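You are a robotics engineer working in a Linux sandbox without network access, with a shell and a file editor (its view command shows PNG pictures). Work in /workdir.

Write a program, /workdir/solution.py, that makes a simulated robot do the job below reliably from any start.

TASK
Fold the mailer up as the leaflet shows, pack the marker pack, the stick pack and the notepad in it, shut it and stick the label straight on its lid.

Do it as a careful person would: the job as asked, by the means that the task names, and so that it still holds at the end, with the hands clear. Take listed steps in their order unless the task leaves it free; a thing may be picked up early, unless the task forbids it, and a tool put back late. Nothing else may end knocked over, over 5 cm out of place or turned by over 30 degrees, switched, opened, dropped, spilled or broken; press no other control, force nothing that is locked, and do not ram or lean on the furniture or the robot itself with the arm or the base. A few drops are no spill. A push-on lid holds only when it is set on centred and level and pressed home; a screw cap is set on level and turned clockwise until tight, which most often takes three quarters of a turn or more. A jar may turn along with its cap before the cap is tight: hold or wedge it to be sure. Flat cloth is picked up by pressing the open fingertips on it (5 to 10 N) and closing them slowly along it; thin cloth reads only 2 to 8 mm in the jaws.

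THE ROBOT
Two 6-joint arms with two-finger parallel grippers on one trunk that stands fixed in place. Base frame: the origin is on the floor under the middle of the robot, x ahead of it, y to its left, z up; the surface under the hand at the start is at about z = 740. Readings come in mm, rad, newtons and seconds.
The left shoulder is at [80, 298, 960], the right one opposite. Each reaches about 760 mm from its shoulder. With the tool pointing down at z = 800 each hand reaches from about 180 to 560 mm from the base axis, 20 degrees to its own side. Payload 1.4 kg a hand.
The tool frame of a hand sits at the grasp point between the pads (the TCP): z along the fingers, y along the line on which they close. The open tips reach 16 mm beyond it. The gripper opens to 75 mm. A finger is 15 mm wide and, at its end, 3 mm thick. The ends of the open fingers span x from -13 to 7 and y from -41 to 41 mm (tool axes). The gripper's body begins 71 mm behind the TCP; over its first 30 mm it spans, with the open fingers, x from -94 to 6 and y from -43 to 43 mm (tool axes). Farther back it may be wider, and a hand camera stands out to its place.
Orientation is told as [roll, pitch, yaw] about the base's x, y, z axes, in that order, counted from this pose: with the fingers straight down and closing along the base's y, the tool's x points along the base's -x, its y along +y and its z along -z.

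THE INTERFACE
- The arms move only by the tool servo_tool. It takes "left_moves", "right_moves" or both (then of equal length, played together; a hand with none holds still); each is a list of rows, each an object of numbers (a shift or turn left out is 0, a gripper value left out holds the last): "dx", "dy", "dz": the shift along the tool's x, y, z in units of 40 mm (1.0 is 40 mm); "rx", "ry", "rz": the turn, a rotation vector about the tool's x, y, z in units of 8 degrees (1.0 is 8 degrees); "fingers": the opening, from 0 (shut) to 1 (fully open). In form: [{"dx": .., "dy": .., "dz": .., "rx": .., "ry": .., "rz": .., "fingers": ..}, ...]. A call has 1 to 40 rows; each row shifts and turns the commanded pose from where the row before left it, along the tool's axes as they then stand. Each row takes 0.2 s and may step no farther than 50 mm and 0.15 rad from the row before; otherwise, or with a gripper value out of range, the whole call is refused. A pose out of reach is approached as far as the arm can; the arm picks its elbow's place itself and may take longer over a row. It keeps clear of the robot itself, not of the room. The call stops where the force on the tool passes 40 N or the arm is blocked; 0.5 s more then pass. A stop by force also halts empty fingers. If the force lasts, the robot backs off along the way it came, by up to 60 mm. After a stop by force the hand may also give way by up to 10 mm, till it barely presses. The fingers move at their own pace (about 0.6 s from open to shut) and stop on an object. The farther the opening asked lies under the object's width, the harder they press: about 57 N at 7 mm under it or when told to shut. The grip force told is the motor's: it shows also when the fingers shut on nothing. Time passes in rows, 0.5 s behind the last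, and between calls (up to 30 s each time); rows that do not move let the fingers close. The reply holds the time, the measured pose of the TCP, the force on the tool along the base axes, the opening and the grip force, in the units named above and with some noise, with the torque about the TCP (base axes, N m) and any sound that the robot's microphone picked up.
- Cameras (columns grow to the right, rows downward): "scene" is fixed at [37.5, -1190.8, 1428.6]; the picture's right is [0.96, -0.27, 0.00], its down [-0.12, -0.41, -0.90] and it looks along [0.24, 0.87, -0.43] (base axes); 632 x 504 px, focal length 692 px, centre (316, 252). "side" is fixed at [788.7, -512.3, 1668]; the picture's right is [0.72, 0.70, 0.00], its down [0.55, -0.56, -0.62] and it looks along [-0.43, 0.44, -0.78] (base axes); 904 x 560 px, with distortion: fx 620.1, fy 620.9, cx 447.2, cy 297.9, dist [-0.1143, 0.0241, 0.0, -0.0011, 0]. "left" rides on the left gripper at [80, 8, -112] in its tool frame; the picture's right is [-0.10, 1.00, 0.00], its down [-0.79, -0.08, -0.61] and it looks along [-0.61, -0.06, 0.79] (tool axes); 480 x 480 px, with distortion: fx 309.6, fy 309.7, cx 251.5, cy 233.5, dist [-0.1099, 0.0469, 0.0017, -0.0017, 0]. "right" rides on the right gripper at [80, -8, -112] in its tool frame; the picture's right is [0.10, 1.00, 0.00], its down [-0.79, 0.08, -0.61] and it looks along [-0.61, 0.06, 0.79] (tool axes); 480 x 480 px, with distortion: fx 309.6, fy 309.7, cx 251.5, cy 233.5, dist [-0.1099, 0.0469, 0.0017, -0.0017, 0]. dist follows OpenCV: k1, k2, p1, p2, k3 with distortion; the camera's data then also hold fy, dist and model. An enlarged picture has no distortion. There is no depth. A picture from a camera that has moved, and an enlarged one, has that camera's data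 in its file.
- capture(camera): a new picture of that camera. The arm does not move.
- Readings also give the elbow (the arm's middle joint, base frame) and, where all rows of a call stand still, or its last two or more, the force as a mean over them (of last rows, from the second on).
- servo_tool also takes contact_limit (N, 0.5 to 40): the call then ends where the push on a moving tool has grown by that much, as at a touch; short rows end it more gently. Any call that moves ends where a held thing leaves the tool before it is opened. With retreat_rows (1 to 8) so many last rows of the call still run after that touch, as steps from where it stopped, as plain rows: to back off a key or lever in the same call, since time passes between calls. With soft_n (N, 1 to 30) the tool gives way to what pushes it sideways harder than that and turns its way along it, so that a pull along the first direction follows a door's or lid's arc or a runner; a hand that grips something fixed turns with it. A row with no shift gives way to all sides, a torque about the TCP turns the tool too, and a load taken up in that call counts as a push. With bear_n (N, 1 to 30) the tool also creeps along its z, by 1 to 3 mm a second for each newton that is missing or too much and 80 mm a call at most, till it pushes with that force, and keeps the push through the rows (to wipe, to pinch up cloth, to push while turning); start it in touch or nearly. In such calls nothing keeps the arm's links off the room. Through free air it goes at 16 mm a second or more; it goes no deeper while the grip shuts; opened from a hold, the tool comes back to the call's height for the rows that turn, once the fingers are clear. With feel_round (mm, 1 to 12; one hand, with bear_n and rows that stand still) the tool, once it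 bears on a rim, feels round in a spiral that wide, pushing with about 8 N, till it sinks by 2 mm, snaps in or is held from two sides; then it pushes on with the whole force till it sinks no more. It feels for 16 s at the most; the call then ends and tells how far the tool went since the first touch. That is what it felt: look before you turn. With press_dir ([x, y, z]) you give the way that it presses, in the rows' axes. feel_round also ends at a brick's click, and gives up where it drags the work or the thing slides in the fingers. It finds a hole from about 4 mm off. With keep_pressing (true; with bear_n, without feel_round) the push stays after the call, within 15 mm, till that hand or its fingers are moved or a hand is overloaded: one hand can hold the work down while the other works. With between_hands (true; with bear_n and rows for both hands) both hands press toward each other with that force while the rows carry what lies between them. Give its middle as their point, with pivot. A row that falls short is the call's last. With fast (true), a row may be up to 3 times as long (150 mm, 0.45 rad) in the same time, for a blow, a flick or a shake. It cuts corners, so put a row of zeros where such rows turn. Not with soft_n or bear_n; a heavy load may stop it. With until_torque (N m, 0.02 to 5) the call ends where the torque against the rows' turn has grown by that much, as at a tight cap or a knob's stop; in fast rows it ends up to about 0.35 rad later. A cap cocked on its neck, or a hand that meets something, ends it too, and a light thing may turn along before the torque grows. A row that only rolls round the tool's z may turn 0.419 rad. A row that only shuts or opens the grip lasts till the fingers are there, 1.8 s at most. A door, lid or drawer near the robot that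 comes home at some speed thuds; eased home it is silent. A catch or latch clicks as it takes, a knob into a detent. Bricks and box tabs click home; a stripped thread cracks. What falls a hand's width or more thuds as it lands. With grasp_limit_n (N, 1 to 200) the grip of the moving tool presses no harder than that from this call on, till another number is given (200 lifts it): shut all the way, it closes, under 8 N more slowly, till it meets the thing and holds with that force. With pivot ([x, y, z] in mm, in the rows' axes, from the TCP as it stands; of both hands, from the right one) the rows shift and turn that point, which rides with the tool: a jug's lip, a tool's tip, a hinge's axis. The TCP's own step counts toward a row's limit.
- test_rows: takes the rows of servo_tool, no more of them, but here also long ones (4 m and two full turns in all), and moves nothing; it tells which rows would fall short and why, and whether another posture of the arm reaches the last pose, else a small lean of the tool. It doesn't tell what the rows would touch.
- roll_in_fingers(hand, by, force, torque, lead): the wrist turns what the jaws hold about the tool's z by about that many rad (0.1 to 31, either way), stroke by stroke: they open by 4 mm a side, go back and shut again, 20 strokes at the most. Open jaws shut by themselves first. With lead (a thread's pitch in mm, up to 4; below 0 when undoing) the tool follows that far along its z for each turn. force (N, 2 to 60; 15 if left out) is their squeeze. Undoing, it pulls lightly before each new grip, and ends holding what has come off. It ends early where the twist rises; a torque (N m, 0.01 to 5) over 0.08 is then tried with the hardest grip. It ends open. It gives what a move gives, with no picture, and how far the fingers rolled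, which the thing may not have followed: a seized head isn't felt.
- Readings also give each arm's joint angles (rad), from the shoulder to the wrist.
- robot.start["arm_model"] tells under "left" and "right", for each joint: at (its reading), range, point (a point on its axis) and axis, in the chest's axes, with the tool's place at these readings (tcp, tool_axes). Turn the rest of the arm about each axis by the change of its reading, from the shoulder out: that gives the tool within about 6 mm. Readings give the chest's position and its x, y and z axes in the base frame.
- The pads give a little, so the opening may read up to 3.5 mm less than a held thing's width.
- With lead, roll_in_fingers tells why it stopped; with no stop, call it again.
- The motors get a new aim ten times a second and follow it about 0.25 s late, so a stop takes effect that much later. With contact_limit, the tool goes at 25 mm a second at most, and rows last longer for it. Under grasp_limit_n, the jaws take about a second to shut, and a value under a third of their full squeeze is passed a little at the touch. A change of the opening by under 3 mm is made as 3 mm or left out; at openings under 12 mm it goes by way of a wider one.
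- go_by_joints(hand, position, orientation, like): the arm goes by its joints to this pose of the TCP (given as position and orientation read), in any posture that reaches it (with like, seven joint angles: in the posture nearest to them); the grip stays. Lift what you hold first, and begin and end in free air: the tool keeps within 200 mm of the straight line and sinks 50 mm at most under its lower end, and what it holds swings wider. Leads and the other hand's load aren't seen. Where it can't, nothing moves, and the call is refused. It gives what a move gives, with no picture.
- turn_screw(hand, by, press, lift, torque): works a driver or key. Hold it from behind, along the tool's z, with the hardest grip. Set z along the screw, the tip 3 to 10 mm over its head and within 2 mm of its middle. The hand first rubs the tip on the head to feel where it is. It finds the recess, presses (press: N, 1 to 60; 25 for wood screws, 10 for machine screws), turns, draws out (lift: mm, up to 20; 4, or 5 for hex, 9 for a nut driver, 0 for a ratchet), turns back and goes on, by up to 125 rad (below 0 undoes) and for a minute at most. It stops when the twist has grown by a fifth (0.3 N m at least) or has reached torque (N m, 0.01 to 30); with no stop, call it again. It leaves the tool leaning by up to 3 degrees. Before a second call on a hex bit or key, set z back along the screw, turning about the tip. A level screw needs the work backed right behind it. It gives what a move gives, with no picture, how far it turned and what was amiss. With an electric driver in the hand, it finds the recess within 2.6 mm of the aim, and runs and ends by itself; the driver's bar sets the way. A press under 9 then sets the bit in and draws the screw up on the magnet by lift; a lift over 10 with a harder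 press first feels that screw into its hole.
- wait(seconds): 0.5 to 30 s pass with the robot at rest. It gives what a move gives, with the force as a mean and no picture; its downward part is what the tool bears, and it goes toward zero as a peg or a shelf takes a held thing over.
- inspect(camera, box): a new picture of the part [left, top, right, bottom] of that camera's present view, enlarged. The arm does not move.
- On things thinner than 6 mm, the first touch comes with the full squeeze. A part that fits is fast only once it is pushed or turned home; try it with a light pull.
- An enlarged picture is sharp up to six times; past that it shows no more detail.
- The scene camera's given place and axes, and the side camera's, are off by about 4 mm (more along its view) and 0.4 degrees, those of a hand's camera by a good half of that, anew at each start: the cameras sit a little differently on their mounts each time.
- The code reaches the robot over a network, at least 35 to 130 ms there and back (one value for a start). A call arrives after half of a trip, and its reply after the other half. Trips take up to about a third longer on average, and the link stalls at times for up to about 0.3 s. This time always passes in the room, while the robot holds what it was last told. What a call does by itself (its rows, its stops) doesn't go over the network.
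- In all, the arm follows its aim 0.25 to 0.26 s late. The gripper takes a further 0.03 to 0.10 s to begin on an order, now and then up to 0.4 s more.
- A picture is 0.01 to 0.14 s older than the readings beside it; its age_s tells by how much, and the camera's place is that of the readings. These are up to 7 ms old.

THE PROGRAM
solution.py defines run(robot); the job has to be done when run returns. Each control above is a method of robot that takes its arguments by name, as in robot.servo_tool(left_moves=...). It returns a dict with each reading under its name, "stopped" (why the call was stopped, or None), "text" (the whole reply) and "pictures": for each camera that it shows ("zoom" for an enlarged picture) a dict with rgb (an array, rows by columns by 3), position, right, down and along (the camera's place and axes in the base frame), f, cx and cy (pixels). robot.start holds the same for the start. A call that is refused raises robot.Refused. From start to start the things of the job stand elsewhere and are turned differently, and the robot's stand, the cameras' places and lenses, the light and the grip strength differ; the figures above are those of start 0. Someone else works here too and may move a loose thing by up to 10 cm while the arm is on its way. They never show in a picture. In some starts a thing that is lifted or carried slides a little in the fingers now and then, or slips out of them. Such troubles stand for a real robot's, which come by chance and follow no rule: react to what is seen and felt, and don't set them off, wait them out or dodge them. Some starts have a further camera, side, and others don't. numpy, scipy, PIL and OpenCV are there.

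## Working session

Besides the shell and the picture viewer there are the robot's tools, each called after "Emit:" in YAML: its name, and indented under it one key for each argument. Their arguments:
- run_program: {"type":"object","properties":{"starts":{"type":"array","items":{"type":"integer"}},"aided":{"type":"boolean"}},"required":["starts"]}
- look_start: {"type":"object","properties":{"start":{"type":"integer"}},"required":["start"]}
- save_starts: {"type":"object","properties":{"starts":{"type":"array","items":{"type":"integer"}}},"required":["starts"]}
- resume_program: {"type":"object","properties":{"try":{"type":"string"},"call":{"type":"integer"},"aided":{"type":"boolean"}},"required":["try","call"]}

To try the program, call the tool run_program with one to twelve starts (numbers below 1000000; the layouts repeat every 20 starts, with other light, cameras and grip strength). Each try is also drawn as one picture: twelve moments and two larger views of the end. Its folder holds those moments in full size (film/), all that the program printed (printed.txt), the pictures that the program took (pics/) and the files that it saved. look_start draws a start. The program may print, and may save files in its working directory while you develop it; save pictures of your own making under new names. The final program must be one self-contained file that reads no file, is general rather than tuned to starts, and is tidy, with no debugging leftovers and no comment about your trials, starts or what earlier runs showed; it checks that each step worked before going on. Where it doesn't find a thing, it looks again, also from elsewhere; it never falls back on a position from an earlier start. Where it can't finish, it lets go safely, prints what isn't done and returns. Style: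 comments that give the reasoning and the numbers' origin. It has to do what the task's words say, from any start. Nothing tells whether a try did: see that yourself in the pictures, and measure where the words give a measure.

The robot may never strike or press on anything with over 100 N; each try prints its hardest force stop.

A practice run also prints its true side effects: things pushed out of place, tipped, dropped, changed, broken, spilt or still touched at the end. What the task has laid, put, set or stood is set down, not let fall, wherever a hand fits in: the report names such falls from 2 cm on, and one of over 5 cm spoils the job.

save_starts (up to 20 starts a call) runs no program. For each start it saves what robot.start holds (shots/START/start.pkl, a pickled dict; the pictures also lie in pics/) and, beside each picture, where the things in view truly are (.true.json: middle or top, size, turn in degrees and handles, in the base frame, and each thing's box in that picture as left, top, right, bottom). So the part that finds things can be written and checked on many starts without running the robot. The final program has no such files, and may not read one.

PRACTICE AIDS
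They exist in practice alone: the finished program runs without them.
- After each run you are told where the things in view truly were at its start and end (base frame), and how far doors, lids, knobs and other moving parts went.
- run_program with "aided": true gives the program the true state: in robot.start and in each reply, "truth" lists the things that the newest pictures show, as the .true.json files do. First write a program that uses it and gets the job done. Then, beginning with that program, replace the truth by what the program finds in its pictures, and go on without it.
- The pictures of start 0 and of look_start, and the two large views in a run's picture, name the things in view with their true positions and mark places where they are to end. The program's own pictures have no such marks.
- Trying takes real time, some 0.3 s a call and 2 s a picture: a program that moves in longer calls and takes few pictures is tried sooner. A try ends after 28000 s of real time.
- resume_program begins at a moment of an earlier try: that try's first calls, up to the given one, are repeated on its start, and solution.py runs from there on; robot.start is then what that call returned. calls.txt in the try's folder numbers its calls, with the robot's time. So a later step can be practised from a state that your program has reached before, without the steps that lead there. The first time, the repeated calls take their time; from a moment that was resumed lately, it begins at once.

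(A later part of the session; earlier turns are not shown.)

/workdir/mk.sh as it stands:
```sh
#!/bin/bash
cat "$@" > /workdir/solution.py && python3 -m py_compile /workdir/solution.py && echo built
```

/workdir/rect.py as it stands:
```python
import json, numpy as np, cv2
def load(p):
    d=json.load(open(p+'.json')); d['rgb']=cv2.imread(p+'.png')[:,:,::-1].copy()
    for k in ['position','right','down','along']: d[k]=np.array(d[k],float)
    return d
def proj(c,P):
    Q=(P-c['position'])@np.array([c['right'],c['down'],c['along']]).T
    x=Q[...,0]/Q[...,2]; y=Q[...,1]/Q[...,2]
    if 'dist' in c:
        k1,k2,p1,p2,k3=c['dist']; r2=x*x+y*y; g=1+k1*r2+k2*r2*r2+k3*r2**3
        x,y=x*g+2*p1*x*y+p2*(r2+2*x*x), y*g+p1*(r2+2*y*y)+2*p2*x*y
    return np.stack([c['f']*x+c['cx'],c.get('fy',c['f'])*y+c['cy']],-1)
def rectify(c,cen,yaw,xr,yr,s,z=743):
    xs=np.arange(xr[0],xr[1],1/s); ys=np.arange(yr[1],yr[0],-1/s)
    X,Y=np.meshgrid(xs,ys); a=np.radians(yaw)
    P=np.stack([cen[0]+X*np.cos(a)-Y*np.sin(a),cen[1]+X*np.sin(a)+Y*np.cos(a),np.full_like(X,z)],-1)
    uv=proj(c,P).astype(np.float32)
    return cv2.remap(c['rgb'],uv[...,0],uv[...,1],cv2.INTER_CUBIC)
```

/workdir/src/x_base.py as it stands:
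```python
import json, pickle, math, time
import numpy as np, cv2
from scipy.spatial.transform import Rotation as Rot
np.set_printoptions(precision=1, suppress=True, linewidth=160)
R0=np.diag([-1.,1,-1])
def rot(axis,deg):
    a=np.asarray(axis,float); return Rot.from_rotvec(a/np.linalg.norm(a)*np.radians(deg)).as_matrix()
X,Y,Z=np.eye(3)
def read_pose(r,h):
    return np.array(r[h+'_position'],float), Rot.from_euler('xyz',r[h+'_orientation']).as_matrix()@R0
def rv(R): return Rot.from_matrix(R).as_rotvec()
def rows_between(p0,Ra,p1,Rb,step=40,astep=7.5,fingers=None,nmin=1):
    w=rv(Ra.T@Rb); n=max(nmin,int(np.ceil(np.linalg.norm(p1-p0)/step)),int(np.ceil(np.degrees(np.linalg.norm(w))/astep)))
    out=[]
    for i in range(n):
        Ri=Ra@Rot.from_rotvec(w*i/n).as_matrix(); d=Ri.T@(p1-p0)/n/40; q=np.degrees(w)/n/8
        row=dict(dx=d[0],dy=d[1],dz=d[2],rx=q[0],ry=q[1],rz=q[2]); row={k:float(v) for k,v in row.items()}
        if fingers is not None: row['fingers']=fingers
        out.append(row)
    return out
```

Emit:
run_program:
  starts: [18]
  aided: true

```text
start 18: the program ran to its end; ended at 43 s after 48 calls; force stops 0; side effects: none; picture: runs/004_start18/film.png
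truly, at the start (base frame, mm): mailer middle [407.0, -6.0, 741.0], turned -97.0 degrees; marker pack middle [486.0, 372.0, 750.0], turned 124.0 degrees; mailer inside top [411.0, -7.0, 743.0], turned -97.0 degrees; stick pack middle [638.0, 286.0, 750.0], turned -115.0 degrees; notepad middle [339.0, 298.0, 749.0], turned -50.0 degrees; label middle [462.0, -426.0, 815.0], turned -115.0 degrees; mailer left front ear middle [327.0, 132.0, 741.0], turned to -0.0 degrees (shut 90.0, open 0.0); mailer left wall top middle [427.0, 164.0, 741.0], turned to 0.0 degrees (shut 90.0, open 0.0); mailer left inner wall middle [431.0, 200.0, 741.0], turned to 0.0 degrees (shut 90.0, open 0.0); mailer left outer wall middle [423.0, 129.0, 741.0], turned to 0.0 degrees (shut 90.0, open 0.0); mailer right front ear middle [298.0, -123.0, 741.0], turned to -0.0 degrees (shut 90.0, open 0.0); mailer front wall middle [312.0, 5.0, 741.0], turned to 0.0 degrees (shut 90.0, open 0.0); mailer right outer wall middle [392.0, -141.0, 741.0], turned to 0.0 degrees (shut 90.0, open 0.0); mailer left back ear middle [517.0, 111.0, 741.0], turned to 0.0 degrees (shut 90.0, open 0.0); mailer right wall top middle [388.0, -177.0, 741.0], turned to 0.0 degrees (shut 90.0, open 0.0); mailer right inner wall middle [384.0, -212.0, 741.0], turned to 0.0 degrees (shut 90.0, open 0.0)
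truly, at the end (base frame, mm): mailer middle [407.0, -6.0, 741.0], turned -97.0 degrees; marker pack middle [486.0, 372.0, 750.0], turned 124.0 degrees; mailer inside top [411.0, -7.0, 743.0], turned -97.0 degrees; stick pack middle [638.0, 286.0, 750.0], turned -115.0 degrees; notepad middle [339.0, 298.0, 749.0], turned -50.0 degrees; label middle [462.0, -426.0, 815.0], turned -115.0 degrees; label feeder middle [499.0, -443.0, 777.0], turned -115.0 degrees; mailer right inner wall middle [384.0, -212.0, 741.0], turned to 0.0 degrees (shut 90.0, open 0.0); mailer left inner wall middle [431.0, 200.0, 741.0], turned to 0.0 degrees (shut 90.0, open 0.0); mailer right wall top middle [388.0, -177.0, 741.0], turned to 0.0 degrees (shut 90.0, open 0.0); mailer left wall top middle [427.0, 164.0, 741.0], turned to 0.0 degrees (shut 90.0, open 0.0); mailer right outer wall middle [392.0, -141.0, 741.0], turned to 0.0 degrees (shut 90.0, open 0.0); mailer left front ear middle [327.0, 132.0, 741.0], turned to -0.0 degrees (shut 90.0, open 0.0); mailer right back ear middle [487.0, -145.0, 741.0], turned to 0.0 degrees (shut 90.0, open 0.0); mailer left outer wall middle [423.0, 129.0, 741.0], turned to 0.0 degrees (shut 90.0, open 0.0); mailer right front ear middle [298.0, -123.0, 741.0], turned to -0.0 degrees (shut 90.0, open 0.0)
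truly, parts that move: mailer left front ear turns from 90 (shut) to 0 (open) degrees: -0 at the start, -0 to -0 on the way, -0 at the end; mailer left wall top turns from 90 (shut) to 0 (open) degrees: 0 at the start, 0 to 0 on the way, 0 at the end; mailer left inner wall turns from 90 (shut) to 0 (open) degrees: 0 at the start, 0 to 0 on the way, 0 at the end; mailer left outer wall turns from 90 (shut) to 0 (open) degrees: 0 at the start, 0 to 0 on the way, 0 at the end; mailer right front ear turns from 90 (shut) to 0 (open) degrees: -0 at the start, -0 to -0 on the way, -0 at the end; mailer front wall turns from 90 (shut) to 0 (open) degrees: 0 at the start, 0 to 0 on the way, 0 at the end; mailer right outer wall turns from 90 (shut) to 0 (open) degrees: 0 at the start, 0 to 0 on the way, 0 at the end; mailer left back ear turns from 90 (shut) to 0 (open) degrees: 0 at the start, 0 to 0 on the way, 0 at the end
96.5 -328.2  979.3] err [-3.5  1.8 -0.7] rot [-0.5  0.4 -1.7] F [-2.5, 0.0, -1.8] None []
go left t 5.7 p [346.8 105.2 899.9] err [-3.2  5.2 -0.1] rot [ 0.3  0.4 -1. ] F [-2.6, 2.0, 0.0] None []
go left t 6.8 p [347.  103.  852.6] err [-3.   3.   2.6] rot [ 0.6  0.9 -0.5] F [0.0, 0.0, 1.4] None []
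go left t 8.5 p [350.4  49.2 900.5] err [ 0.4 -0.8  0.5] rot [-0.4 -0.4  0.8] F [0.1, 0.0, 0.6] None []
go left t 10.5 p [400.2  48.7 901.2] err [ 0.2 -1.3  1.2] rot [-0.3 -0.6  1.1] F [-2.6, 0.9, -1.4] None []
go left t 11.8 p [397.2   3.5 851.7] err [-2.8  3.5  1.7] rot [0.5 0.4 1.3] F [-4.8, 3.7, -1.4] None []
go left t 13.3 p [395.7 108.8 848.2] err [-4.3  8.8 -1.8] rot [2.8 1.4 1.4] F [2.9, -0.6, -0.3] None []
go left t 14.7 p [396.3 154.6 797.6] err [-3.7  4.6 -2.4] rot [2.5 1.7 1. ] F [0.0, -0.1, 2.5] None []
go left t 17.8 p [445.6  68.6 879.6] err [ -4.4  18.6 -20.4] rot [-13.4 -13.9 -17.7] F [-7.1, 2.6, -0.9] None []
go left t 19.7 p [420.8  19.  831.9] err [-29.2  19.  -18.1] rot [-10.6  -8.5 -17.5] F [3.3, -2.2, -1.5] None []
go left t 21.2 p [365.7 143.5 846.2] err [ 15.7  43.5 -53.8] rot [-11.2 -13.2 -15.5] F [3.0, -1.8, -1.2] None []
go left t 23.3 p [371.  395.5 873.2] err [  71.    65.5 -106.8] rot [-10.7 -12.4 -15.3] F [-2.5, -0.5, -0.6] None []
go right t 25.3 p [ 347.9 -100.8  900.3] err [-2.1 -0.8  0.3] rot [0.1 0.2 1.1] F [-2.3, -1.5, -0.9] None []
go right t 26.4 p [ 344.9 -101.7  852.5] err [-5.1 -1.7  2.5] rot [-0.4  0.9  0.4] F [-1.2, -0.5, 1.6] None []
go right t 27.9 p [351.4 -45.6 900.3] err [1.4 4.4 0.3] rot [ 1.  -0.8 -1.6] F [-3.9, -2.9, -0.1] None []
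go right t 29.9 p [400.3 -47.2 899.9] err [ 0.3  2.8 -0.1] rot [ 0.4 -0.3 -1.8] F [-5.0, -3.8, -1.2] None []
go right t 31.3 p [398.1   1.  851.3] err [-1.9  1.   1.3] rot [-0.1  0.3 -1. ] F [-1.3, -2.3, 0.1] None []
go right t 32.8 p [ 395.3 -106.9  846.1] err [-4.7 -6.9 -3.9] rot [-2.8  1.3 -1.5] F [2.9, 1.6, -1.0] None []
go right t 34.1 p [ 395.6 -154.   797.1] err [-4.4 -4.  -2.9] rot [-2.3  1.6 -1.3] F [-0.6, 0.1, 2.4] None []
go right t 37.2 p [444.7 -67.9 878.1] err [ -5.3 -17.9 -21.9] rot [ 13.3 -13.8  17.8] F [-5.6, -2.7, 0.0] None []
go right t 39.1 p [421.2 -19.2 832.6] err [-28.8 -19.2 -17.4] rot [10.7 -8.4 17.8] F [3.4, 2.2, -1.0] None []
go right t 40.6 p [ 365.3 -142.4  845.8] err [ 15.3 -42.4 -54.2] rot [ 11.1 -13.1  15.3] F [3.0, 1.2, -0.2] None []
go right t 42.8 p [ 373.2 -394.4  873.6] err [  73.2  -64.4 -106.4] rot [ 10.6 -12.4  15.1] F [-3.5, 1.9, -1.0] None []
```

```bash
cd /workdir; d=$(ls -d runs/* | tail -1); ls $d; cat $d/printed.txt | cut -c1-250
```

```text
calls.txt
film
film.png
log.pkl
pics
printed.txt
solution.py
clock: 0.8
left_position: [353.4, 179.6, 955.6]
left_orientation: [0.0, -0.009, -0.009]
left_force: [0.1, 0.2, -0.8]
left_mean force: [-0.37, -0.21, -0.09]
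left_moment: [0.01, 0.0, 0.02]
left_opening: 75.0
left_grasp_force: 0.1
left_joint angles: [0.346, 0.325, 0.0, 1.541, 1.267, 1.574, 0.335]
left_elbow: [157.9, 265.0, 1210.1]
right_position: [265.0, -71.5, 981.3]
right_orientation: [0.002, -0.009, 0.011]
right_force: [0.8, -0.1, 0.0]
right_mean force: [0.15, 0.24, -0.16]
right_moment: [0.03, 0.0, 0.0]
right_opening: 75.0
right_grasp_force: 0.1
right_joint angles: [0.745, 0.246, 0.0, 1.543, 1.346, 1.574, 0.735]
right_elbow: [122.0, -243.0, 1215.9]
left joints allow a turn about the tool's z of: [2.443, -1.745]
chest position: [-0.2, -0.0, 960.0]
chest axes: [[1.0, 0.0, 0.0], [0.0, 1.0, 0.0], [0.0, 0.0, 1.0]]
zero left t 0.8 p [353.4 179.6 955.6] err [-0.1  0.1  0.1] rot [0. 0. 0.] F [0.1, 0.2, -0.8] None []
zero left t 1.6 p [353.4 179.6 955.6] err [-0.1  0.1  0.1] rot [0. 0. 0.] F [-0.2, 0.2, 0.4] None []
zero left t 2.4 p [353.5 179.6 955.6] err [0.  0.1 0.1] rot [0. 0. 0.] F [-0.2, 0.6, -0.8] None []
go right t 4.5 p [ 296.5 -328.2  979.3] err [-3.5  1.8 -0.7] rot [-0.5  0.4 -1.7] F [-2.5, 0.0, -1.8] None []
go left t 5.7 p [346.8 105.2 899.9] err [-3.2  5.2 -0.1] rot [ 0.3  0.4 -1. ] F [-2.6, 2.0, 0.0] None []
go left t 6.8 p [347.  103.  852.6] err [-3.   3.   2.6] rot [ 0.6  0.9 -0.5] F [0.0, 0.0, 1.4] None []
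go left t 8.5 p [350.4  49.2 900.5] err [ 0.4 -0.8  0.5] rot [-0.4 -0.4  0.8] F [0.1, 0.0, 0.6] None []
go left t 10.5 p [400.2  48.7 901.2] err [ 0.2 -1.3  1.2] rot [-0.3 -0.6  1.1] F [-2.6, 0.9, -1.4] None []
go left t 11.8 p [397.2   3.5 851.7] err [-2.8  3.5  1.7] rot [0.5 0.4 1.3] F [-4.8, 3.7, -1.4] None []
go left t 13.3 p [395.7 108.8 848.2] err [-4.3  8.8 -1.8] rot [2.8 1.4 1.4] F [2.9, -0.6, -0.3] None []
go left t 14.7 p [396.3 154.6 797.6] err [-3.7  4.6 -2.4] rot [2.5 1.7 1. ] F [0.0, -0.1, 2.5] None []
go left t 17.8 p [445.6  68.6 879.6] err [ -4.4  18.6 -20.4] rot [-13.4 -13.9 -17.7] F [-7.1, 2.6, -0.9] None []
go left t 19.7 p [420.8  19.  831.9] err [-29.2  19.  -18.1] rot [-10.6  -8.5 -17.5] F [3.3, -2.2, -1.5] None []
go left t 21.2 p [365.7 143.5 846.2] err [ 15.7  43.5 -53.8] rot [-11.2 -13.2 -15.5] F [3.0, -1.8, -1.2] None []
go left t 23.3 p [371.  395.5 873.2] err [  71.    65.5 -106.8] rot [-10.7 -12.4 -15.3] F [-2.5, -0.5, -0.6] None []
go right t 25.3 p [ 347.9 -100.8  900.3] err [-2.1 -0.8  0.3] rot [0.1 0.2 1.1] F [-2.3, -1.5, -0.9] None []
go right t 26.4 p [ 344.9 -101.7  852.5] err [-5.1 -1.7  2.5] rot [-0.4  0.9  0.4] F [-1.2, -0.5, 1.6] None []
go right t 27.9 p [351.4 -45.6 900.3] err [1.4 4.4 0.3] rot [ 1.  -0.8 -1.6] F [-3.9, -2.9, -0.1] None []
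go right t 29.9 p [400.3 -47.2 899.9] err [ 0.3  2.8 -0.1] rot [ 0.4 -0.3 -1.8] F [-5.0, -3.8, -1.2] None []
go right t 31.3 p [398.1   1.  851.3] err [-1.9  1.   1.3] rot [-0.1  0.3 -1. ] F [-1.3, -2.3, 0.1] None []
go right t 32.8 p [ 395.3 -106.9  846.1] err [-4.7 -6.9 -3.9] rot [-2.8  1.3 -1.5] F [2.9, 1.6, -1.0] None []
go right t 34.1 p [ 395.6 -154.   797.1] err [-4.4 -4.  -2.9] rot [-2.3  1.6 -1.3] F [-0.6, 0.1, 2.4] None []
go right t 37.2 p [444.7 -67.9 878.1] err [ -5.3 -17.9 -21.9] rot [ 13.3 -13.8  17.8] F [-5.6, -2.7, 0.0] None []
go right t 39.1 p [421.2 -19.2 832.6] err [-28.8 -19.2 -17.4] rot [10.7 -8.4 17.8] F [3.4, 2.2, -1.0] None []
go right t 40.6 p [ 365.3 -142.4  845.8] err [ 15.3 -42.4 -54.2] rot [ 11.1 -13.1  15.3] F [3.0, 1.2, -0.2] None []
go right t 42.8 p [ 373.2 -394.4  873.6] err [  73.2  -64.4 -106.4] rot [ 10.6 -12.4  15.1] F [-3.5, 1.9, -1.0] None []
```

```bash
cd /workdir
cat > sheet.py <<'E'
import sys,glob
from PIL import Image, ImageDraw
def sheet(files,cols,w,out='v/a.png'):
    ims=[Image.open(f).convert('RGB') if isinstance(f,str) else Image.fromarray(f) for f in files]
    h=max(int(w*i.size[1]/i.size[0]) for i in ims)
    W=Image.new('RGB',(cols*w,-(-len(ims)//cols)*h))
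    for k,i in enumerate(ims):
        j=i.resize((w,int(w*i.size[1]/i.size[0])),Image.LANCZOS)
        ImageDraw.Draw(j).text((3,3),files[k].split('/')[-1][:-4] if isinstance(files[k],str) else str(k),fill=(255,0,0))
        W.paste(j,((k%cols)*w,(k//cols)*h))
    W.save(out)
if __name__=='__main__': sheet(sys.argv[3:],int(sys.argv[1]),int(sys.argv[2]))
E
python3 sheet.py 4 360 $(ls runs/004_start18/pics/*_left.png | sed -n 2,9p)
```

```text
(no output)
```

View /workdir/v/a.png

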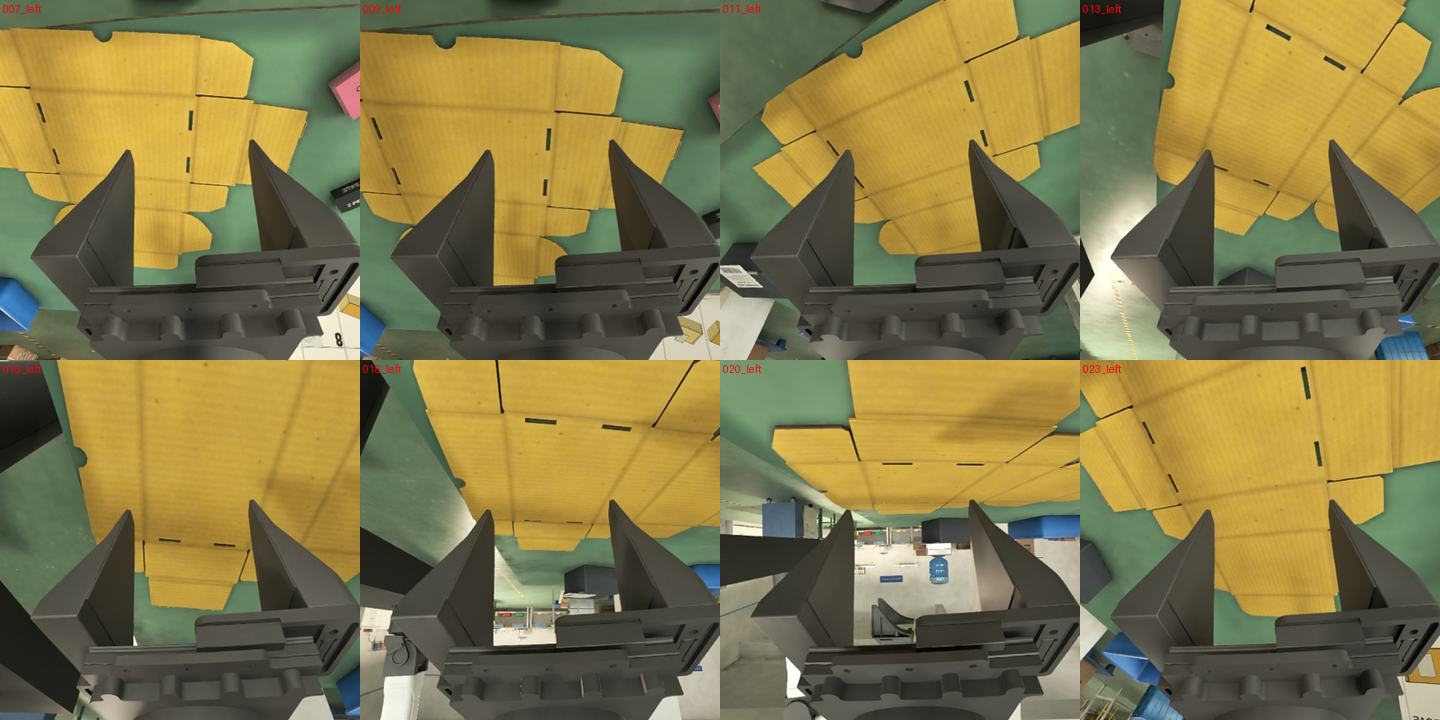

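```bash
cd /workdir; cat > calib0.py <<'E'
import pickle,sys,numpy as np,cv2
from scipy.optimize import least_squares
from scipy import ndimage
exec(open('src/x_base.py').read())
from rect import proj
half=[(11,-128.8),(100.5,-128.8),(100.5,-126.8),(135,-124.5),(160.5,-111.5),(160.5,-71),(157,-67.2),None,(161,-65.6),(169.3,-65.6),(169.3,-62),(239.3,-59.5),(239.3,-46),None,(239.3,-21),(239.3,21),None,(239.3,46),(239.3,59.5),(169.3,62),(169.3,65.6),(161,65.6),None,(157,67.2),(160.5,71),(160.5,111.5),(135,124.5),(104,126.6),None,(102.6,134.8),(116,143.2),(129.3,158.2),(139.3,171.5),(148.3,185.5),(148.3,228),(92.5,247.5),(92.5,253.8),None,(87.7,256),(87.7,293),(85,303),(78,310.5),(68,313.2),(0,313.2),None,
 (95.6,21.2),(95.6,47.8),(100,47.8),(100,21.2),None,(100,-21.2),(100,-47.8),(95.6,-47.8),(95.6,-21.2)]
P=[];N=[]
for a,b in zip(half,half[1:]):
    if a is None or b is None: continue
    a=np.array(a);b=np.array(b);L=np.linalg.norm(b-a)
    if L<5: continue
    n=int(L//4)+1
    for t in (np.arange(n)+.5)/n:
        q=a+(b-a)*t; d=(b-a)/L
        for s in (1,-1): P.append([s*q[0],q[1],3]);N.append([s*d[1],-d[0],0])
P=np.array(P);N=np.array(N)
def camT(c,x):
    c=dict(c);Rr=Rot.from_rotvec(x[3:]/200).as_matrix()
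    c['position']=np.array(c['position'])+x[:3]
    for k in('right','down','along'): c[k]=Rr@np.array(c[k])
    return c
def fit(c,Pw,Nw):
    im=c['rgb'].astype(np.float32); f=im[...,0]-im[...,2]
    yel=(f>50)&(im[...,1]-im[...,2]>35); grn=(im[...,1]-im[...,0]>12)&~yel
    Dy=ndimage.distance_transform_edt(grn); Dg=ndimage.distance_transform_edt(yel)
    def res(x):
        uv=proj(camT(c,x),Pw); h,w=f.shape
        ok=(uv[:,0]>0)&(uv[:,0]<w-1)&(uv[:,1]>0)&(uv[:,1]<h-1)
        return np.r_[ndimage.map_coordinates(Dg-Dy,uv[:,::-1].T,order=1,mode='nearest')*ok,x*0.05]
    x=np.zeros(6)
    for sc in (10,3): x=least_squares(res,x,loss='cauchy',f_scale=sc,diff_step=None,x_scale=1.,jac=lambda x:np.array([(res(x+e*.5)-res(x-e*.5)) for e in np.eye(6)]).T).x
    for rng in (6,3,2):
        cc=camT(c,x);uv=proj(cc,Pw);n=proj(cc,Pw+Nw*.5)-uv; t=proj(cc,Pw+np.cross(Nw,Z)*.5)-uv
        t/=np.linalg.norm(t,axis=1)[:,None]; m=np.c_[t[:,1],-t[:,0]]; n=m*np.sign((m*n).sum(1))[:,None]
        s=np.arange(-rng-2,rng+2.01,.25); S=uv[:,None]+n[:,None]*s[None,:,None]
        pr=ndimage.map_coordinates(f,[S[...,1],S[...,0]],order=1,cval=np.nan)
        g=pr[:,:-8]-pr[:,8:]; g=np.nan_to_num(g); k=g[:,4:-4].argmax(1)+4; off=s[k+4]
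        gr=ndimage.map_coordinates(grn.astype(float),(uv+n*(off+3)[:,None])[:,::-1].T,order=1)
        ok=(g.max(1)>40)&(gr>.3)
        tg=uv+n*off[:,None]
        r2=lambda x:((proj(camT(c,x),Pw[ok])-tg[ok])*n[ok]).sum(1)
        o=least_squares(r2,x,loss='cauchy',f_scale=.5);x=o.x
    J=o.jac; sd=np.sqrt(np.diag(np.linalg.inv(J.T@J)))*.5
    return x,ok.sum(),np.median(abs(o.fun)),sd
if __name__=='__main__':
    st,log=pickle.load(open(sys.argv[1],'rb'))
    m=[t for t in st['truth'] if t['name']=='mailer'][0]
    Rm=rot(Z,m['yaw']); Pw=P@Rm.T+[m['centre'][0],m['centre'][1],740]; Nw=N@Rm.T
    out=[]
    for h,r in log:
        c=r['pictures'][h]; x,n,e,sd=fit(c,Pw,Nw)
        if h in('left','right'):
            p,R=read_pose(r,h); Rr=Rot.from_rotvec(x[3:]/200).as_matrix()
            dp=np.array(c['position'])+x[:3]+Rr@(p-c['position'])-p
            print(h,p,'dTCP',dp,'drot',np.degrees(x[3:]/200),'tool',np.degrees(R.T@x[3:]/200),n,round(e,2),sd.max().round(1),np.array(r[h+'_joint angles']))
            out.append((h,r[h+'_joint angles'],p,R,dp,x[3:]/200,sd.max()))
        else: print(h,x[:3],np.degrees(x[3:]/200),n,e)
    pickle.dump((st['arm_model'],out),open('cal.pkl','wb'))
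E
python3 calib0.py runs/004_start18/log.pkl
```

```text
Traceback (most recent call last):
  File "/workdir/calib0.py", line 54, in <module>
    p,R=read_pose(r,h); Rr=Rot.from_rotvec(x[3:]/200).as_matrix()
        ~~~~~~~~~^^^^^
  File "<string>", line 10, in read_pose
KeyError: 'left_position'
```

```bash
cd /workdir; python3 -c "
import pickle
st,log=pickle.load(open('runs/004_start18/log.pkl','rb'))
print({k:(v if k not in('pictures','truth') else '..') for k,v in log[0][1].items()})
print(log[0][1]['pictures']['left'].keys())
"; cat runs/004_start18/calls.txt | head -12 | cut -c1-200
```

```text
{'stopped': None, 'text': 'taken', 'taken': '', 'truth': '..', 'pictures': '..'}
dict_keys(['position', 'right', 'down', 'along', 'f', 'cx', 'cy', 'fy', 'dist', 'model', 'age_s', 'rgb'])
1 0.8 s servo_tool
2 1.6 s servo_tool
3 2.4 s servo_tool
4 4.5 s servo_tool
5 5.7 s servo_tool
6 5.8 s capture
7 6.8 s servo_tool
8 6.9 s capture
9 8.5 s servo_tool
10 8.6 s capture
11 10.5 s servo_tool
12 10.6 s capture
```

```bash
cd /workdir; cat > src/x_kin.py <<'E'
IDX=[0,1,3,4,5,6]
class Kin:
    def __init__(s,start,h):
        m=start['arm_model'][h]; c=np.array(start['chest position'])
        s.q0=np.array(m['at'])[IDX]; s.lim=np.array(m['range'])[IDX]
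        s.pt=np.array(m['point'])[IDX]+c; s.ax=np.array(m['axis'])[IDX]; s.ax/=np.linalg.norm(s.ax,axis=1)[:,None]
        s.p0=np.array(m['tcp'])+c; s.R0=Rot.from_matrix(np.array(m['tool_axes']).T).as_matrix()
    def chain(s,q):
        R=np.eye(3);t=np.zeros(3);pts=[];axs=[]
        for p,a,d in zip(s.pt,s.ax,np.asarray(q)-s.q0):
            pts.append(R@p+t);axs.append(R@a)
            Q=cv2.Rodrigues(a*d)[0]; t=t+R@(p-Q@p); R=R@Q
        return R@s.p0+t,R@s.R0,np.array(pts),np.array(axs)
    def fk(s,q): return s.chain(q)[:2]
    def jac(s,q):
        p,R,pts,axs=s.chain(q); return np.r_[np.cross(axs,p-pts).T,axs.T]
    def ik(s,p,R,q=None):
        q=s.q0.copy() if q is None else np.array(q,float)
        for i in range(60):
            pc,Rc,pts,axs=s.chain(q); e=np.r_[p-pc,200*cv2.Rodrigues(R@Rc.T)[0].ravel()]
            if np.abs(e).max()<.01: break
            J=np.r_[np.cross(axs,pc-pts).T,200*axs.T]
            d=np.linalg.solve(J.T@J+25*np.eye(6),J.T@e); q=np.clip(q+d*min(1,.4/np.abs(d).max()),s.lim[:,0],s.lim[:,1])
        return q,np.linalg.norm(e)
E
cat > c1.py <<'E'
from calib0 import *
exec(open('src/x_kin.py').read())
st,log=pickle.load(open(sys.argv[1],'rb'))
m=[t for t in st['truth'] if t['name']=='mailer'][0]
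Rm=rot(Z,m['yaw']); Pw=P@Rm.T+[m['centre'][0],m['centre'][1],740]; Nw=N@Rm.T
def cR(c): return Rot.from_matrix(np.array([c['right'],c['down'],c['along']]).T).as_matrix()
out=[]
for h,r in log:
    c=r['pictures'][h]; x,n,e,sd=fit(c,Pw,Nw)
    if h in('left','right'):
        p0,Ra=read_pose(st,h); c0=st['pictures'][h]; Rm_=Ra.T@cR(c0); tm=Ra.T@(c0['position']-p0)
        R=cR(c)@Rm_.T; p=c['position']-R@tm; Rr=Rot.from_rotvec(x[3:]/200).as_matrix()
        dp=np.array(c['position'])+x[:3]+Rr@(p-c['position'])-p
        q,er=Kin(st,h).ik(p,R)
        print(h[0],p.round(),'dTCP',dp,'drot',np.degrees(x[3:]/200),'tool',np.degrees(R.T@x[3:]/200),n,round(e,2),sd.max().round(1),np.degrees(q).round())
        out.append((h,q,p,R,dp,x[3:]/200,sd.max()))
    else: print(h,x[:3],np.degrees(x[3:]/200),n,e)
pickle.dump((st,out),open('cal.pkl','wb'))
E
python3 c1.py runs/004_start18/log.pkl
```

```text
l [348. 104. 899.] dTCP [-1.6 -0.4  0.3] drot [-3.   0.4  2.2] tool [ 3.   0.4 -2.2] 287 0.25 0.5 [31. 27. 89. 64. 90. 30.]
l [349. 102. 852.] dTCP [-2.1  0.9 -0.1] drot [-2.7  0.8  2.6] tool [ 2.8  0.8 -2.6] 203 0.27 0.6 [31. 31. 95. 55. 90. 30.]
l [350.  49. 900.] dTCP [-2.7 -2.6 -2.4] drot [-3.   0.8  2.8] tool [ 3.  -0.8 -2.8] 221 0.25 0.4 [40. 36. 75. 68. 90. 10.]
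l [400.  48. 901.] dTCP [-5.  -1.4 -4.4] drot [-3.1  0.9  3. ] tool [ 1.9 -2.5 -3. ] 214 0.25 0.3 [ 40.  45.  60.  75.  90. -30.]
l [398.   1. 851.] dTCP [-6.6  1.8 -5.2] drot [-2.5  1.3  3.2] tool [ 1.4 -2.5 -3.2] 123 0.25 1.1 [ 45.  54.  56.  71.  90. -44.]
l [396. 105. 849.] dTCP [-3.6  4.8  0.6] drot [-1.6  1.5  2.3] tool [ 0.3 -1.6 -2.8] 154 0.23 1.4 [ 25.  25. 105.  38.  64. -61.]
l [398. 152. 799.] dTCP [-3.3  4.6  5. ] drot [-1.8  1.2  1.9] tool [-0.6 -1.8 -2.1] 212 0.25 0.3 [  9.  29. 118.  23.  42. -76.]
l [443.  69. 880.] dTCP [ 6.8 -0.7 -0.1] drot [-3.9 -1.   2.1] tool [ 3.5 -2.5 -1.4] 177 0.25 0.4 [26. 62. 35. 86. 79.  7.]
l [425.  17. 834.] dTCP [-6.8  3.  -0.7] drot [-2.9  2.5 -0.2] tool [ 3.   1.4 -1.8] 194 0.23 0.4 [ 37.  30. 105.  12.  92.  20.]
l [363. 144. 846.] dTCP [ 3.  -1.1  2.3] drot [-3.3 -0.3  2.3] tool [ 2.5 -1.6 -2.7] 276 0.25 0.3 [ 23.  18. 116.  32.  82.   8.]
r [ 348. -100.  900.] dTCP [-0.6 -3.1  1.6] drot [-0.9  0.6  3.5] tool [ 0.9  0.7 -3.5] 235 0.25 0.4 [31. 28. 88. 64. 90. 30.]
r [ 347. -101.  852.] dTCP [-5.1 -4.   0.5] drot [-1.4 -0.1  3.2] tool [ 1.4 -0.1 -3.2] 136 0.3 0.7 [31. 31. 95. 54. 90. 31.]
r [350. -47. 900.] dTCP [ 3.8 -1.4  0.2] drot [-0.7 -0.   2.6] tool [ 0.6  0.3 -2.6] 259 0.25 0.6 [40. 36. 75. 68. 90. 11.]
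r [399. -48. 900.] dTCP [ 4.4  2.  -0.1] drot [-1.   0.6  2.3] tool [-0.2  1.1 -2.3] 164 0.28 0.8 [ 39.  45.  60.  75.  90. -29.]
r [397.   1. 851.] dTCP [ 3.8 -4.7 -1.8] drot [-0.5  0.5  2.5] tool [-0.5  0.5 -2.5] 108 0.28 1.9 [ 46.  54.  56.  71.  90. -44.]
r [ 396. -105.  847.] dTCP [ 0.8 -5.3 -3.2] drot [-2.4  0.1  1.8] tool [-0.9  2.4 -1.6] 177 0.25 0.3 [ 25.  25. 106.  37.  65. -61.]
r [ 395. -153.  799.] dTCP [ 1.  -2.4 -2. ] drot [-1.6 -0.8  1.3] tool [-0.4  1.7 -1.5] 182 0.26 0.4 [  9.  29. 119.  22.  42. -76.]
r [441. -70. 879.] dTCP [ 5.9 -3.3 -1.6] drot [ 0.5 -0.8  3.4] tool [ 0.1 -0.3 -3.5] 206 0.26 0.5 [26. 61. 37. 86. 79.  7.]
r [425. -17. 835.] dTCP [-4.7 -4.7 -6.5] drot [-3.7  1.3  2.6] tool [ 1.5  2.8 -3.4] 186 0.25 1.4 [ 37.  30. 105.  13.  92.  20.]
r [ 362. -143.  846.] dTCP [ 1.7 -3.4 -0.2] drot [-1.5 -0.3  2.4] tool [ 0.9  0.5 -2.6] 191 0.25 0.3 [ 23.  18. 116.  32.  83.   8.]
side [13.3  3.5  1.7] [-0.   0.3 -0.5] 199 0.2514289043868705
scene [-6.2 -0.8  0.1] [-0.2  0.1 -1. ] 281 0.2487052767391979
```

```bash
cd /workdir; cat > c2.py <<'E'
from calib0 import *
exec(open('src/x_kin.py').read())
st,out=pickle.load(open('cal.pkl','rb'))
np.set_printoptions(precision=1)
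for h in('left','right'):
    K=Kin(st,h); D=[o for o in out if o[0]==h]
    def cols(o,prev,mode):
        _,q,p,R,dp,dr,sd=o; J=K.jac(q); C=[J*np.radians(1)]; s=[2]*6
        if 't' in mode: C.append(np.r_[R,np.zeros((3,3))]); s+=[8]*3
        if 'b' in mode: C.append(np.r_[np.eye(3),np.zeros((3,3))]); s+=[8]*3
        if 'r' in mode: C.append(np.r_[np.zeros((3,3)),R]*np.radians(1)); s+=[3]*3
        if 'k' in mode: C.append(J*np.radians(1)*np.sign(q-prev)); s+=[.3]*6
        if 'g' in mode: C.append(J*np.radians(1)*(q-np.radians([30,40,80,55,90,0]))); s+=[1]*6
        return np.hstack(C),np.array(s)
    for mode in ['','t','r','tr','trb','trk','trg','trkg']:
        A=[];b=[];prev=K.q0
        for o in D:
            C,s=cols(o,prev,mode);prev=o[1]; W=np.r_[1,1,1,200,200,200]; A.append(C*W[:,None]); b.append(np.r_[o[4],o[5]]*W)
        A=np.vstack(A);b=np.concatenate(b); x=np.linalg.solve(A.T@A+np.diag(1/s**2),A.T@b); e=(A@x-b).reshape(-1,6)
        print(h,mode,'rms',np.sqrt((e**2).mean(0)),x)
E
python3 c2.py
```

```text
left  rms [3.7 2.  1.7 2.3 2.6 1.9] [-1.2 -1.1  2.2 -2.  -2.7  1.6]
left t rms [3.6 1.4 1.4 2.4 2.7 1.9] [-1.2 -0.6  2.4 -2.5 -2.7  1.4 -0.2 -1.3 -4.3]
left r rms [3.7 1.7 1.8 1.9 2.7 1.9] [-1.2 -1.1  2.2 -2.  -2.4  3.7  0.5  0.   2.2]
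left tr rms [3.6 1.3 1.5 2.  2.7 2. ] [-1.1 -0.6  2.3 -2.4 -2.4  0.5 -0.3 -2.2 -4.2  0.4 -0.1 -1. ]
left trb rms [2.4 1.3 1.3 2.2 2.5 1.9] [-0.1  0.1  1.1 -2.5 -2.6  0.8 -1.5 -2.2 -4.2 -1.4 10.  -0.5  0.2  0.3 -1.7]
left trk rms [2.3 1.2 1.2 1.5 1.9 0.8] [-1.1 -1.   2.8 -2.9 -2.7  0.5  0.1 -1.  -3.4  0.2  0.2 -1.   0.1 -0.2 -0.4 -0.7 -0.3 -0.5]
left trg rms [2.4 1.2 1.3 1.6 1.9 1.7] [-1.3 -1.6  2.4 -1.6 -2.6  0.5 -0.6 -2.2  2.2  0.4 -0.2 -0.8  1.3 -0.7 -1.5 -2.3 -1.5 -0.5]
left trkg rms [1.5 0.8 1.2 1.1 1.2 1.2] [-1.2 -1.6  2.4 -1.8 -2.8  0.5  0.4 -1.4  2.3  0.2  0.1 -0.9 -0.  -0.1 -0.4 -0.6 -0.2 -0.5  1.5 -0.5 -0.7 -1.7 -1.   0.1]
right  rms [3.5 2.3 1.6 2.9 2.5 1.6] [ 0.1  0.6 -0.6  0.9  0.7 -2.8]
right t rms [2.6 2.1 1.4 2.9 2.4 1.6] [ 0.3  1.3 -0.2 -0.1  0.7 -2.6 -0.4 -1.1 -7.2]
right r rms [3.4 2.2 1.8 2.8 2.6 1.7] [ 0.1  0.4 -0.3  0.6  0.8 -2.3 -0.3  0.3 -0.4]
right tr rms [2.6 2.1 1.5 2.8 2.4 1.7] [ 0.3  1.2 -0.1 -0.2  0.8 -0.9 -0.3 -2.3 -7.  -0.2  0.1 -1.7]
right trb rms [2.4 1.8 1.2 2.8 2.4 1.7] [ 0.1  0.9  1.1 -0.9  0.9 -0.9  1.4 -2.  -5.4  3.5  3.6  4.8 -0.2 -0.1 -1.8]
right trk rms [1.5 1.1 1.  2.1 1.9 1.2] [ 0.2  1.3 -0.5  0.   0.6 -0.9  0.9 -2.2 -5.  -0.   0.3 -1.8 -0.1 -0.2  0.  -0.6 -0.2 -0.4]
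right trg rms [2.4 1.8 1.2 1.7 2.  0.9] [ 0.1  0.9 -1.   1.   0.4 -1.   0.7 -1.8 -1.6  0.   0.1 -2.  -0.4 -0.3 -0.3 -1.9 -1.2 -0.5]
right trkg rms [1.5 1.1 0.9 1.7 1.8 0.8] [ 0.1  1.  -0.9  0.6  0.4 -1.   1.1 -2.1 -2.1  0.1  0.3 -1.9 -0.1 -0.2 -0.  -0.5 -0.1 -0.2 -0.3  0.1 -0.3 -1.2 -0.9 -0.4]
```

```bash
cd /workdir
cat > src/x_arm.py <<'E'
LOG=open('log.txt','w')
def log(*a): print(*a,file=LOG); LOG.flush()
class Bot:
    def __init__(s,robot):
        s.robot=robot; s.r=robot.start; s.cmd={h:read_pose(s.r,h) for h in('left','right')}; s.n=0; s.keep=[]
    def pose(s,h): return read_pose(s.r,h)
    def show(s,h,tag=''):
        p,R=s.pose(h); r=s.r
        log(f"#{s.n} {tag} {h[0]} t{r['clock']} p{p} e{p-s.cmd[h][0]} r{np.degrees(rv(R@s.cmd[h][1].T))} F{r[h+'_force']} M{r[h+'_moment']} o{r[h+'_opening']} g{r[h+'_grasp_force']}",r['stopped'] or '',r.get('sound',''))
    def path(s,h,poses,fingers=None,step=40,astep=7.5,tag='',**kw):
        rows=[];c=s.cmd[h]
        for p,R in poses:
            p=np.array(p,float); rows+=rows_between(*c,p,R,step,astep,fingers); c=(p,R)
        s.cmd[h]=c
        for i in range(0,len(rows),40):
            s.r=s.robot.servo_tool(**{h+'_moves':rows[i:i+40]},**kw); s.n+=1
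        s.show(h,tag); return s.r
    def go(s,h,p,R=None,**kw): return s.path(h,[(p,s.cmd[h][1] if R is None else R)],**kw)
    def by(s,h,d,**kw): return s.go(h,s.cmd[h][0]+d,**kw)
    def joints(s,h,p,R):
        s.r=s.robot.go_by_joints(hand=h,position=[float(v) for v in p],orientation=[float(v) for v in Rot.from_matrix(R@R0.T).as_euler('xyz')]); s.n+=1
        s.cmd[h]=(np.array(p,float),R); s.show(h,'joints')
    def zoom(s,cam,P,half):
        from_=s.cams[cam]; Q=(np.array(P)-from_['position'])@np.array([from_['right'],from_['down'],from_['along']]).T
        u=from_['f']*Q[:2]/Q[2]+[from_['cx'],from_['cy']]; w=half*from_['f']/Q[2]; H,W=from_['rgb'].shape[:2]
        b=[max(0,u[0]-w),max(0,u[1]-w*H/W),min(W,u[0]+w),min(H,u[1]+w*H/W)]
        r=s.robot.inspect(camera=cam,box=[int(v) for v in b]); s.n+=1; s.truth=r.get('truth'); return r
    def ang(s):
        T=s.truth or []
        log('   truth',' '.join(f"{t['name'][7:]}={t['now']:.0f}" for t in T if 'now' in t and abs(t['now'])>.5),[(t['centre'],t['yaw'],t['tilt']) for t in T if t['name']=='mailer'])
E
cat > exp.py <<'E'
def run(robot):
    b=Bot(robot); b.cams=robot.start['pictures']
    b.go('left',[300,330,980],R0)
    b.go('right',[330,-260,900],R0); b.zoom('scene',[330,-260,980],170)
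    b.go('right',[330,-260,900],rot(Z,90)@R0); b.zoom('scene',[330,-260,980],170)
    b.go('right',[330,-260,900],rot(Z,90)@R0,fingers=0); b.by('right',[0,0,0]); b.zoom('scene',[330,-260,940],100)
    b.go('right',[330,-260,900],R0); b.zoom('scene',[330,-260,940],100)
    b.go('right',[400,-40,790],R0)
    for z in (770,765,760,755,750,745,740,730):
        b.go('right',[400,-40,z],R0,tag=str(z))
    b.zoom('scene',[400,-40,760],60); b.ang()
    for d in ([0,10,0],[0,10,0],[0,10,0],[0,10,0],[-10,0,0],[-10,0,0],[-10,0,0]):
        b.by('right',d); b.zoom('scene',[400,-40,760],250); b.ang()
    b.by('right',[0,0,50])
    r=b.by('right',[0,0,-50],contact_limit=3,step=5); log(r['text'])
    r=b.by('right',[0,0,0]); 
    r=b.by('right',[0,0,50]); 
    log(robot.test_rows(right_moves=[{'dz':1}])['text'])
E
./mk.sh src/x_base.py src/x_kin.py src/x_arm.py exp.py
```

```text
built
```

Emit:
run_program:
  starts: [18]
  aided: true

```text
start 18: the program ran to its end; ended at 31 s after 39 calls; force stops 0; side effects: none; picture: runs/005_start18/film.png
truly, at the start (base frame, mm): mailer middle [407.0, -6.0, 741.0], turned -97.0 degrees; marker pack middle [486.0, 372.0, 750.0], turned 124.0 degrees; mailer inside top [411.0, -7.0, 743.0], turned -97.0 degrees; stick pack middle [638.0, 286.0, 750.0], turned -115.0 degrees; notepad middle [339.0, 298.0, 749.0], turned -50.0 degrees; label middle [462.0, -426.0, 815.0], turned -115.0 degrees; mailer left front ear middle [327.0, 132.0, 741.0], turned to -0.0 degrees (shut 90.0, open 0.0); mailer left wall top middle [427.0, 164.0, 741.0], turned to 0.0 degrees (shut 90.0, open 0.0); mailer left inner wall middle [431.0, 200.0, 741.0], turned to 0.0 degrees (shut 90.0, open 0.0); mailer left outer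 wall middle [423.0, 129.0, 741.0], turned to 0.0 degrees (shut 90.0, open 0.0); mailer right front ear middle [298.0, -123.0, 741.0], turned to -0.0 degrees (shut 90.0, open 0.0); mailer front wall middle [312.0, 5.0, 741.0], turned to 0.0 degrees (shut 90.0, open 0.0); mailer right outer wall middle [392.0, -141.0, 741.0], turned to 0.0 degrees (shut 90.0, open 0.0); mailer left back ear middle [517.0, 111.0, 741.0], turned to 0.0 degrees (shut 90.0, open 0.0); mailer right wall top middle [388.0, -177.0, 741.0], turned to 0.0 degrees (shut 90.0, open 0.0); mailer right inner wall middle [384.0, -212.0, 741.0], turned to 0.0 degrees (shut 90.0, open 0.0)
truly, at the end (base frame, mm): mailer middle [400.0, 3.0, 742.0], turned -98.0 degrees; marker pack middle [486.0, 372.0, 750.0], turned 124.0 degrees; mailer inside top [404.0, 2.0, 743.0], turned -98.0 degrees; stick pack middle [638.0, 286.0, 750.0], turned -115.0 degrees; notepad middle [339.0, 298.0, 749.0], turned -50.0 degrees; label middle [462.0, -426.0, 815.0], turned -115.0 degrees; mailer front wall middle [304.0, 16.0, 742.0], turned to 0.1 degrees (shut 90.0, open 0.0); mailer back wall middle [496.0, -10.0, 742.0], turned to -0.0 degrees (shut 90.0, open 0.0); mailer right outer wall middle [382.0, -132.0, 742.0], turned to 0.0 degrees (shut 90.0, open 0.0); mailer right front ear middle [288.0, -112.0, 742.0], turned to 0.0 degrees (shut 90.0, open 0.0); mailer left outer wall middle [418.0, 138.0, 742.0], turned to -0.0 degrees (shut 90.0, open 0.0); mailer left front ear middle [322.0, 143.0, 742.0], turned to 0.0 degrees (shut 90.0, open 0.0); mailer right wall top middle [377.0, -167.0, 742.0], turned to -0.0 degrees (shut 90.0, open 0.0); mailer right back ear middle [477.0, -137.0, 742.0], turned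 to 0.0 degrees (shut 90.0, open 0.0); mailer left back ear middle [511.0, 118.0, 742.0], turned to 0.0 degrees (shut 90.0, open 0.0); mailer left wall top middle [423.0, 173.0, 742.0], turned to 0.0 degrees (shut 90.0, open 0.0)
truly, parts that move: mailer left front ear turns from 90 (shut) to 0 (open) degrees: -0 at the start, -0 to -0 on the way, 0 at the end; mailer left wall top turns from 90 (shut) to 0 (open) degrees: 0 at the start, 0 to 0 on the way, 0 at the end; mailer left inner wall turns from 90 (shut) to 0 (open) degrees: 0 at the start, 0 to 0 on the way, 0 at the end; mailer left outer wall turns from 90 (shut) to 0 (open) degrees: 0 at the start, 0 to 0 on the way, -0 at the end; mailer right front ear turns from 90 (shut) to 0 (open) degrees: -0 at the start, -0 to -0 on the way, 0 at the end; mailer front wall turns from 90 (shut) to 0 (open) degrees: 0 at the start, 0 to 0.1 on the way, 0.1 at the end; mailer right outer wall turns from 90 (shut) to 0 (open) degrees: 0 at the start, 0 to 0 on the way, 0 at the end; mailer left back ear turns from 90 (shut) to 0 (open) degrees: 0 at the start, 0 to 0 on the way, 0 at the end
```

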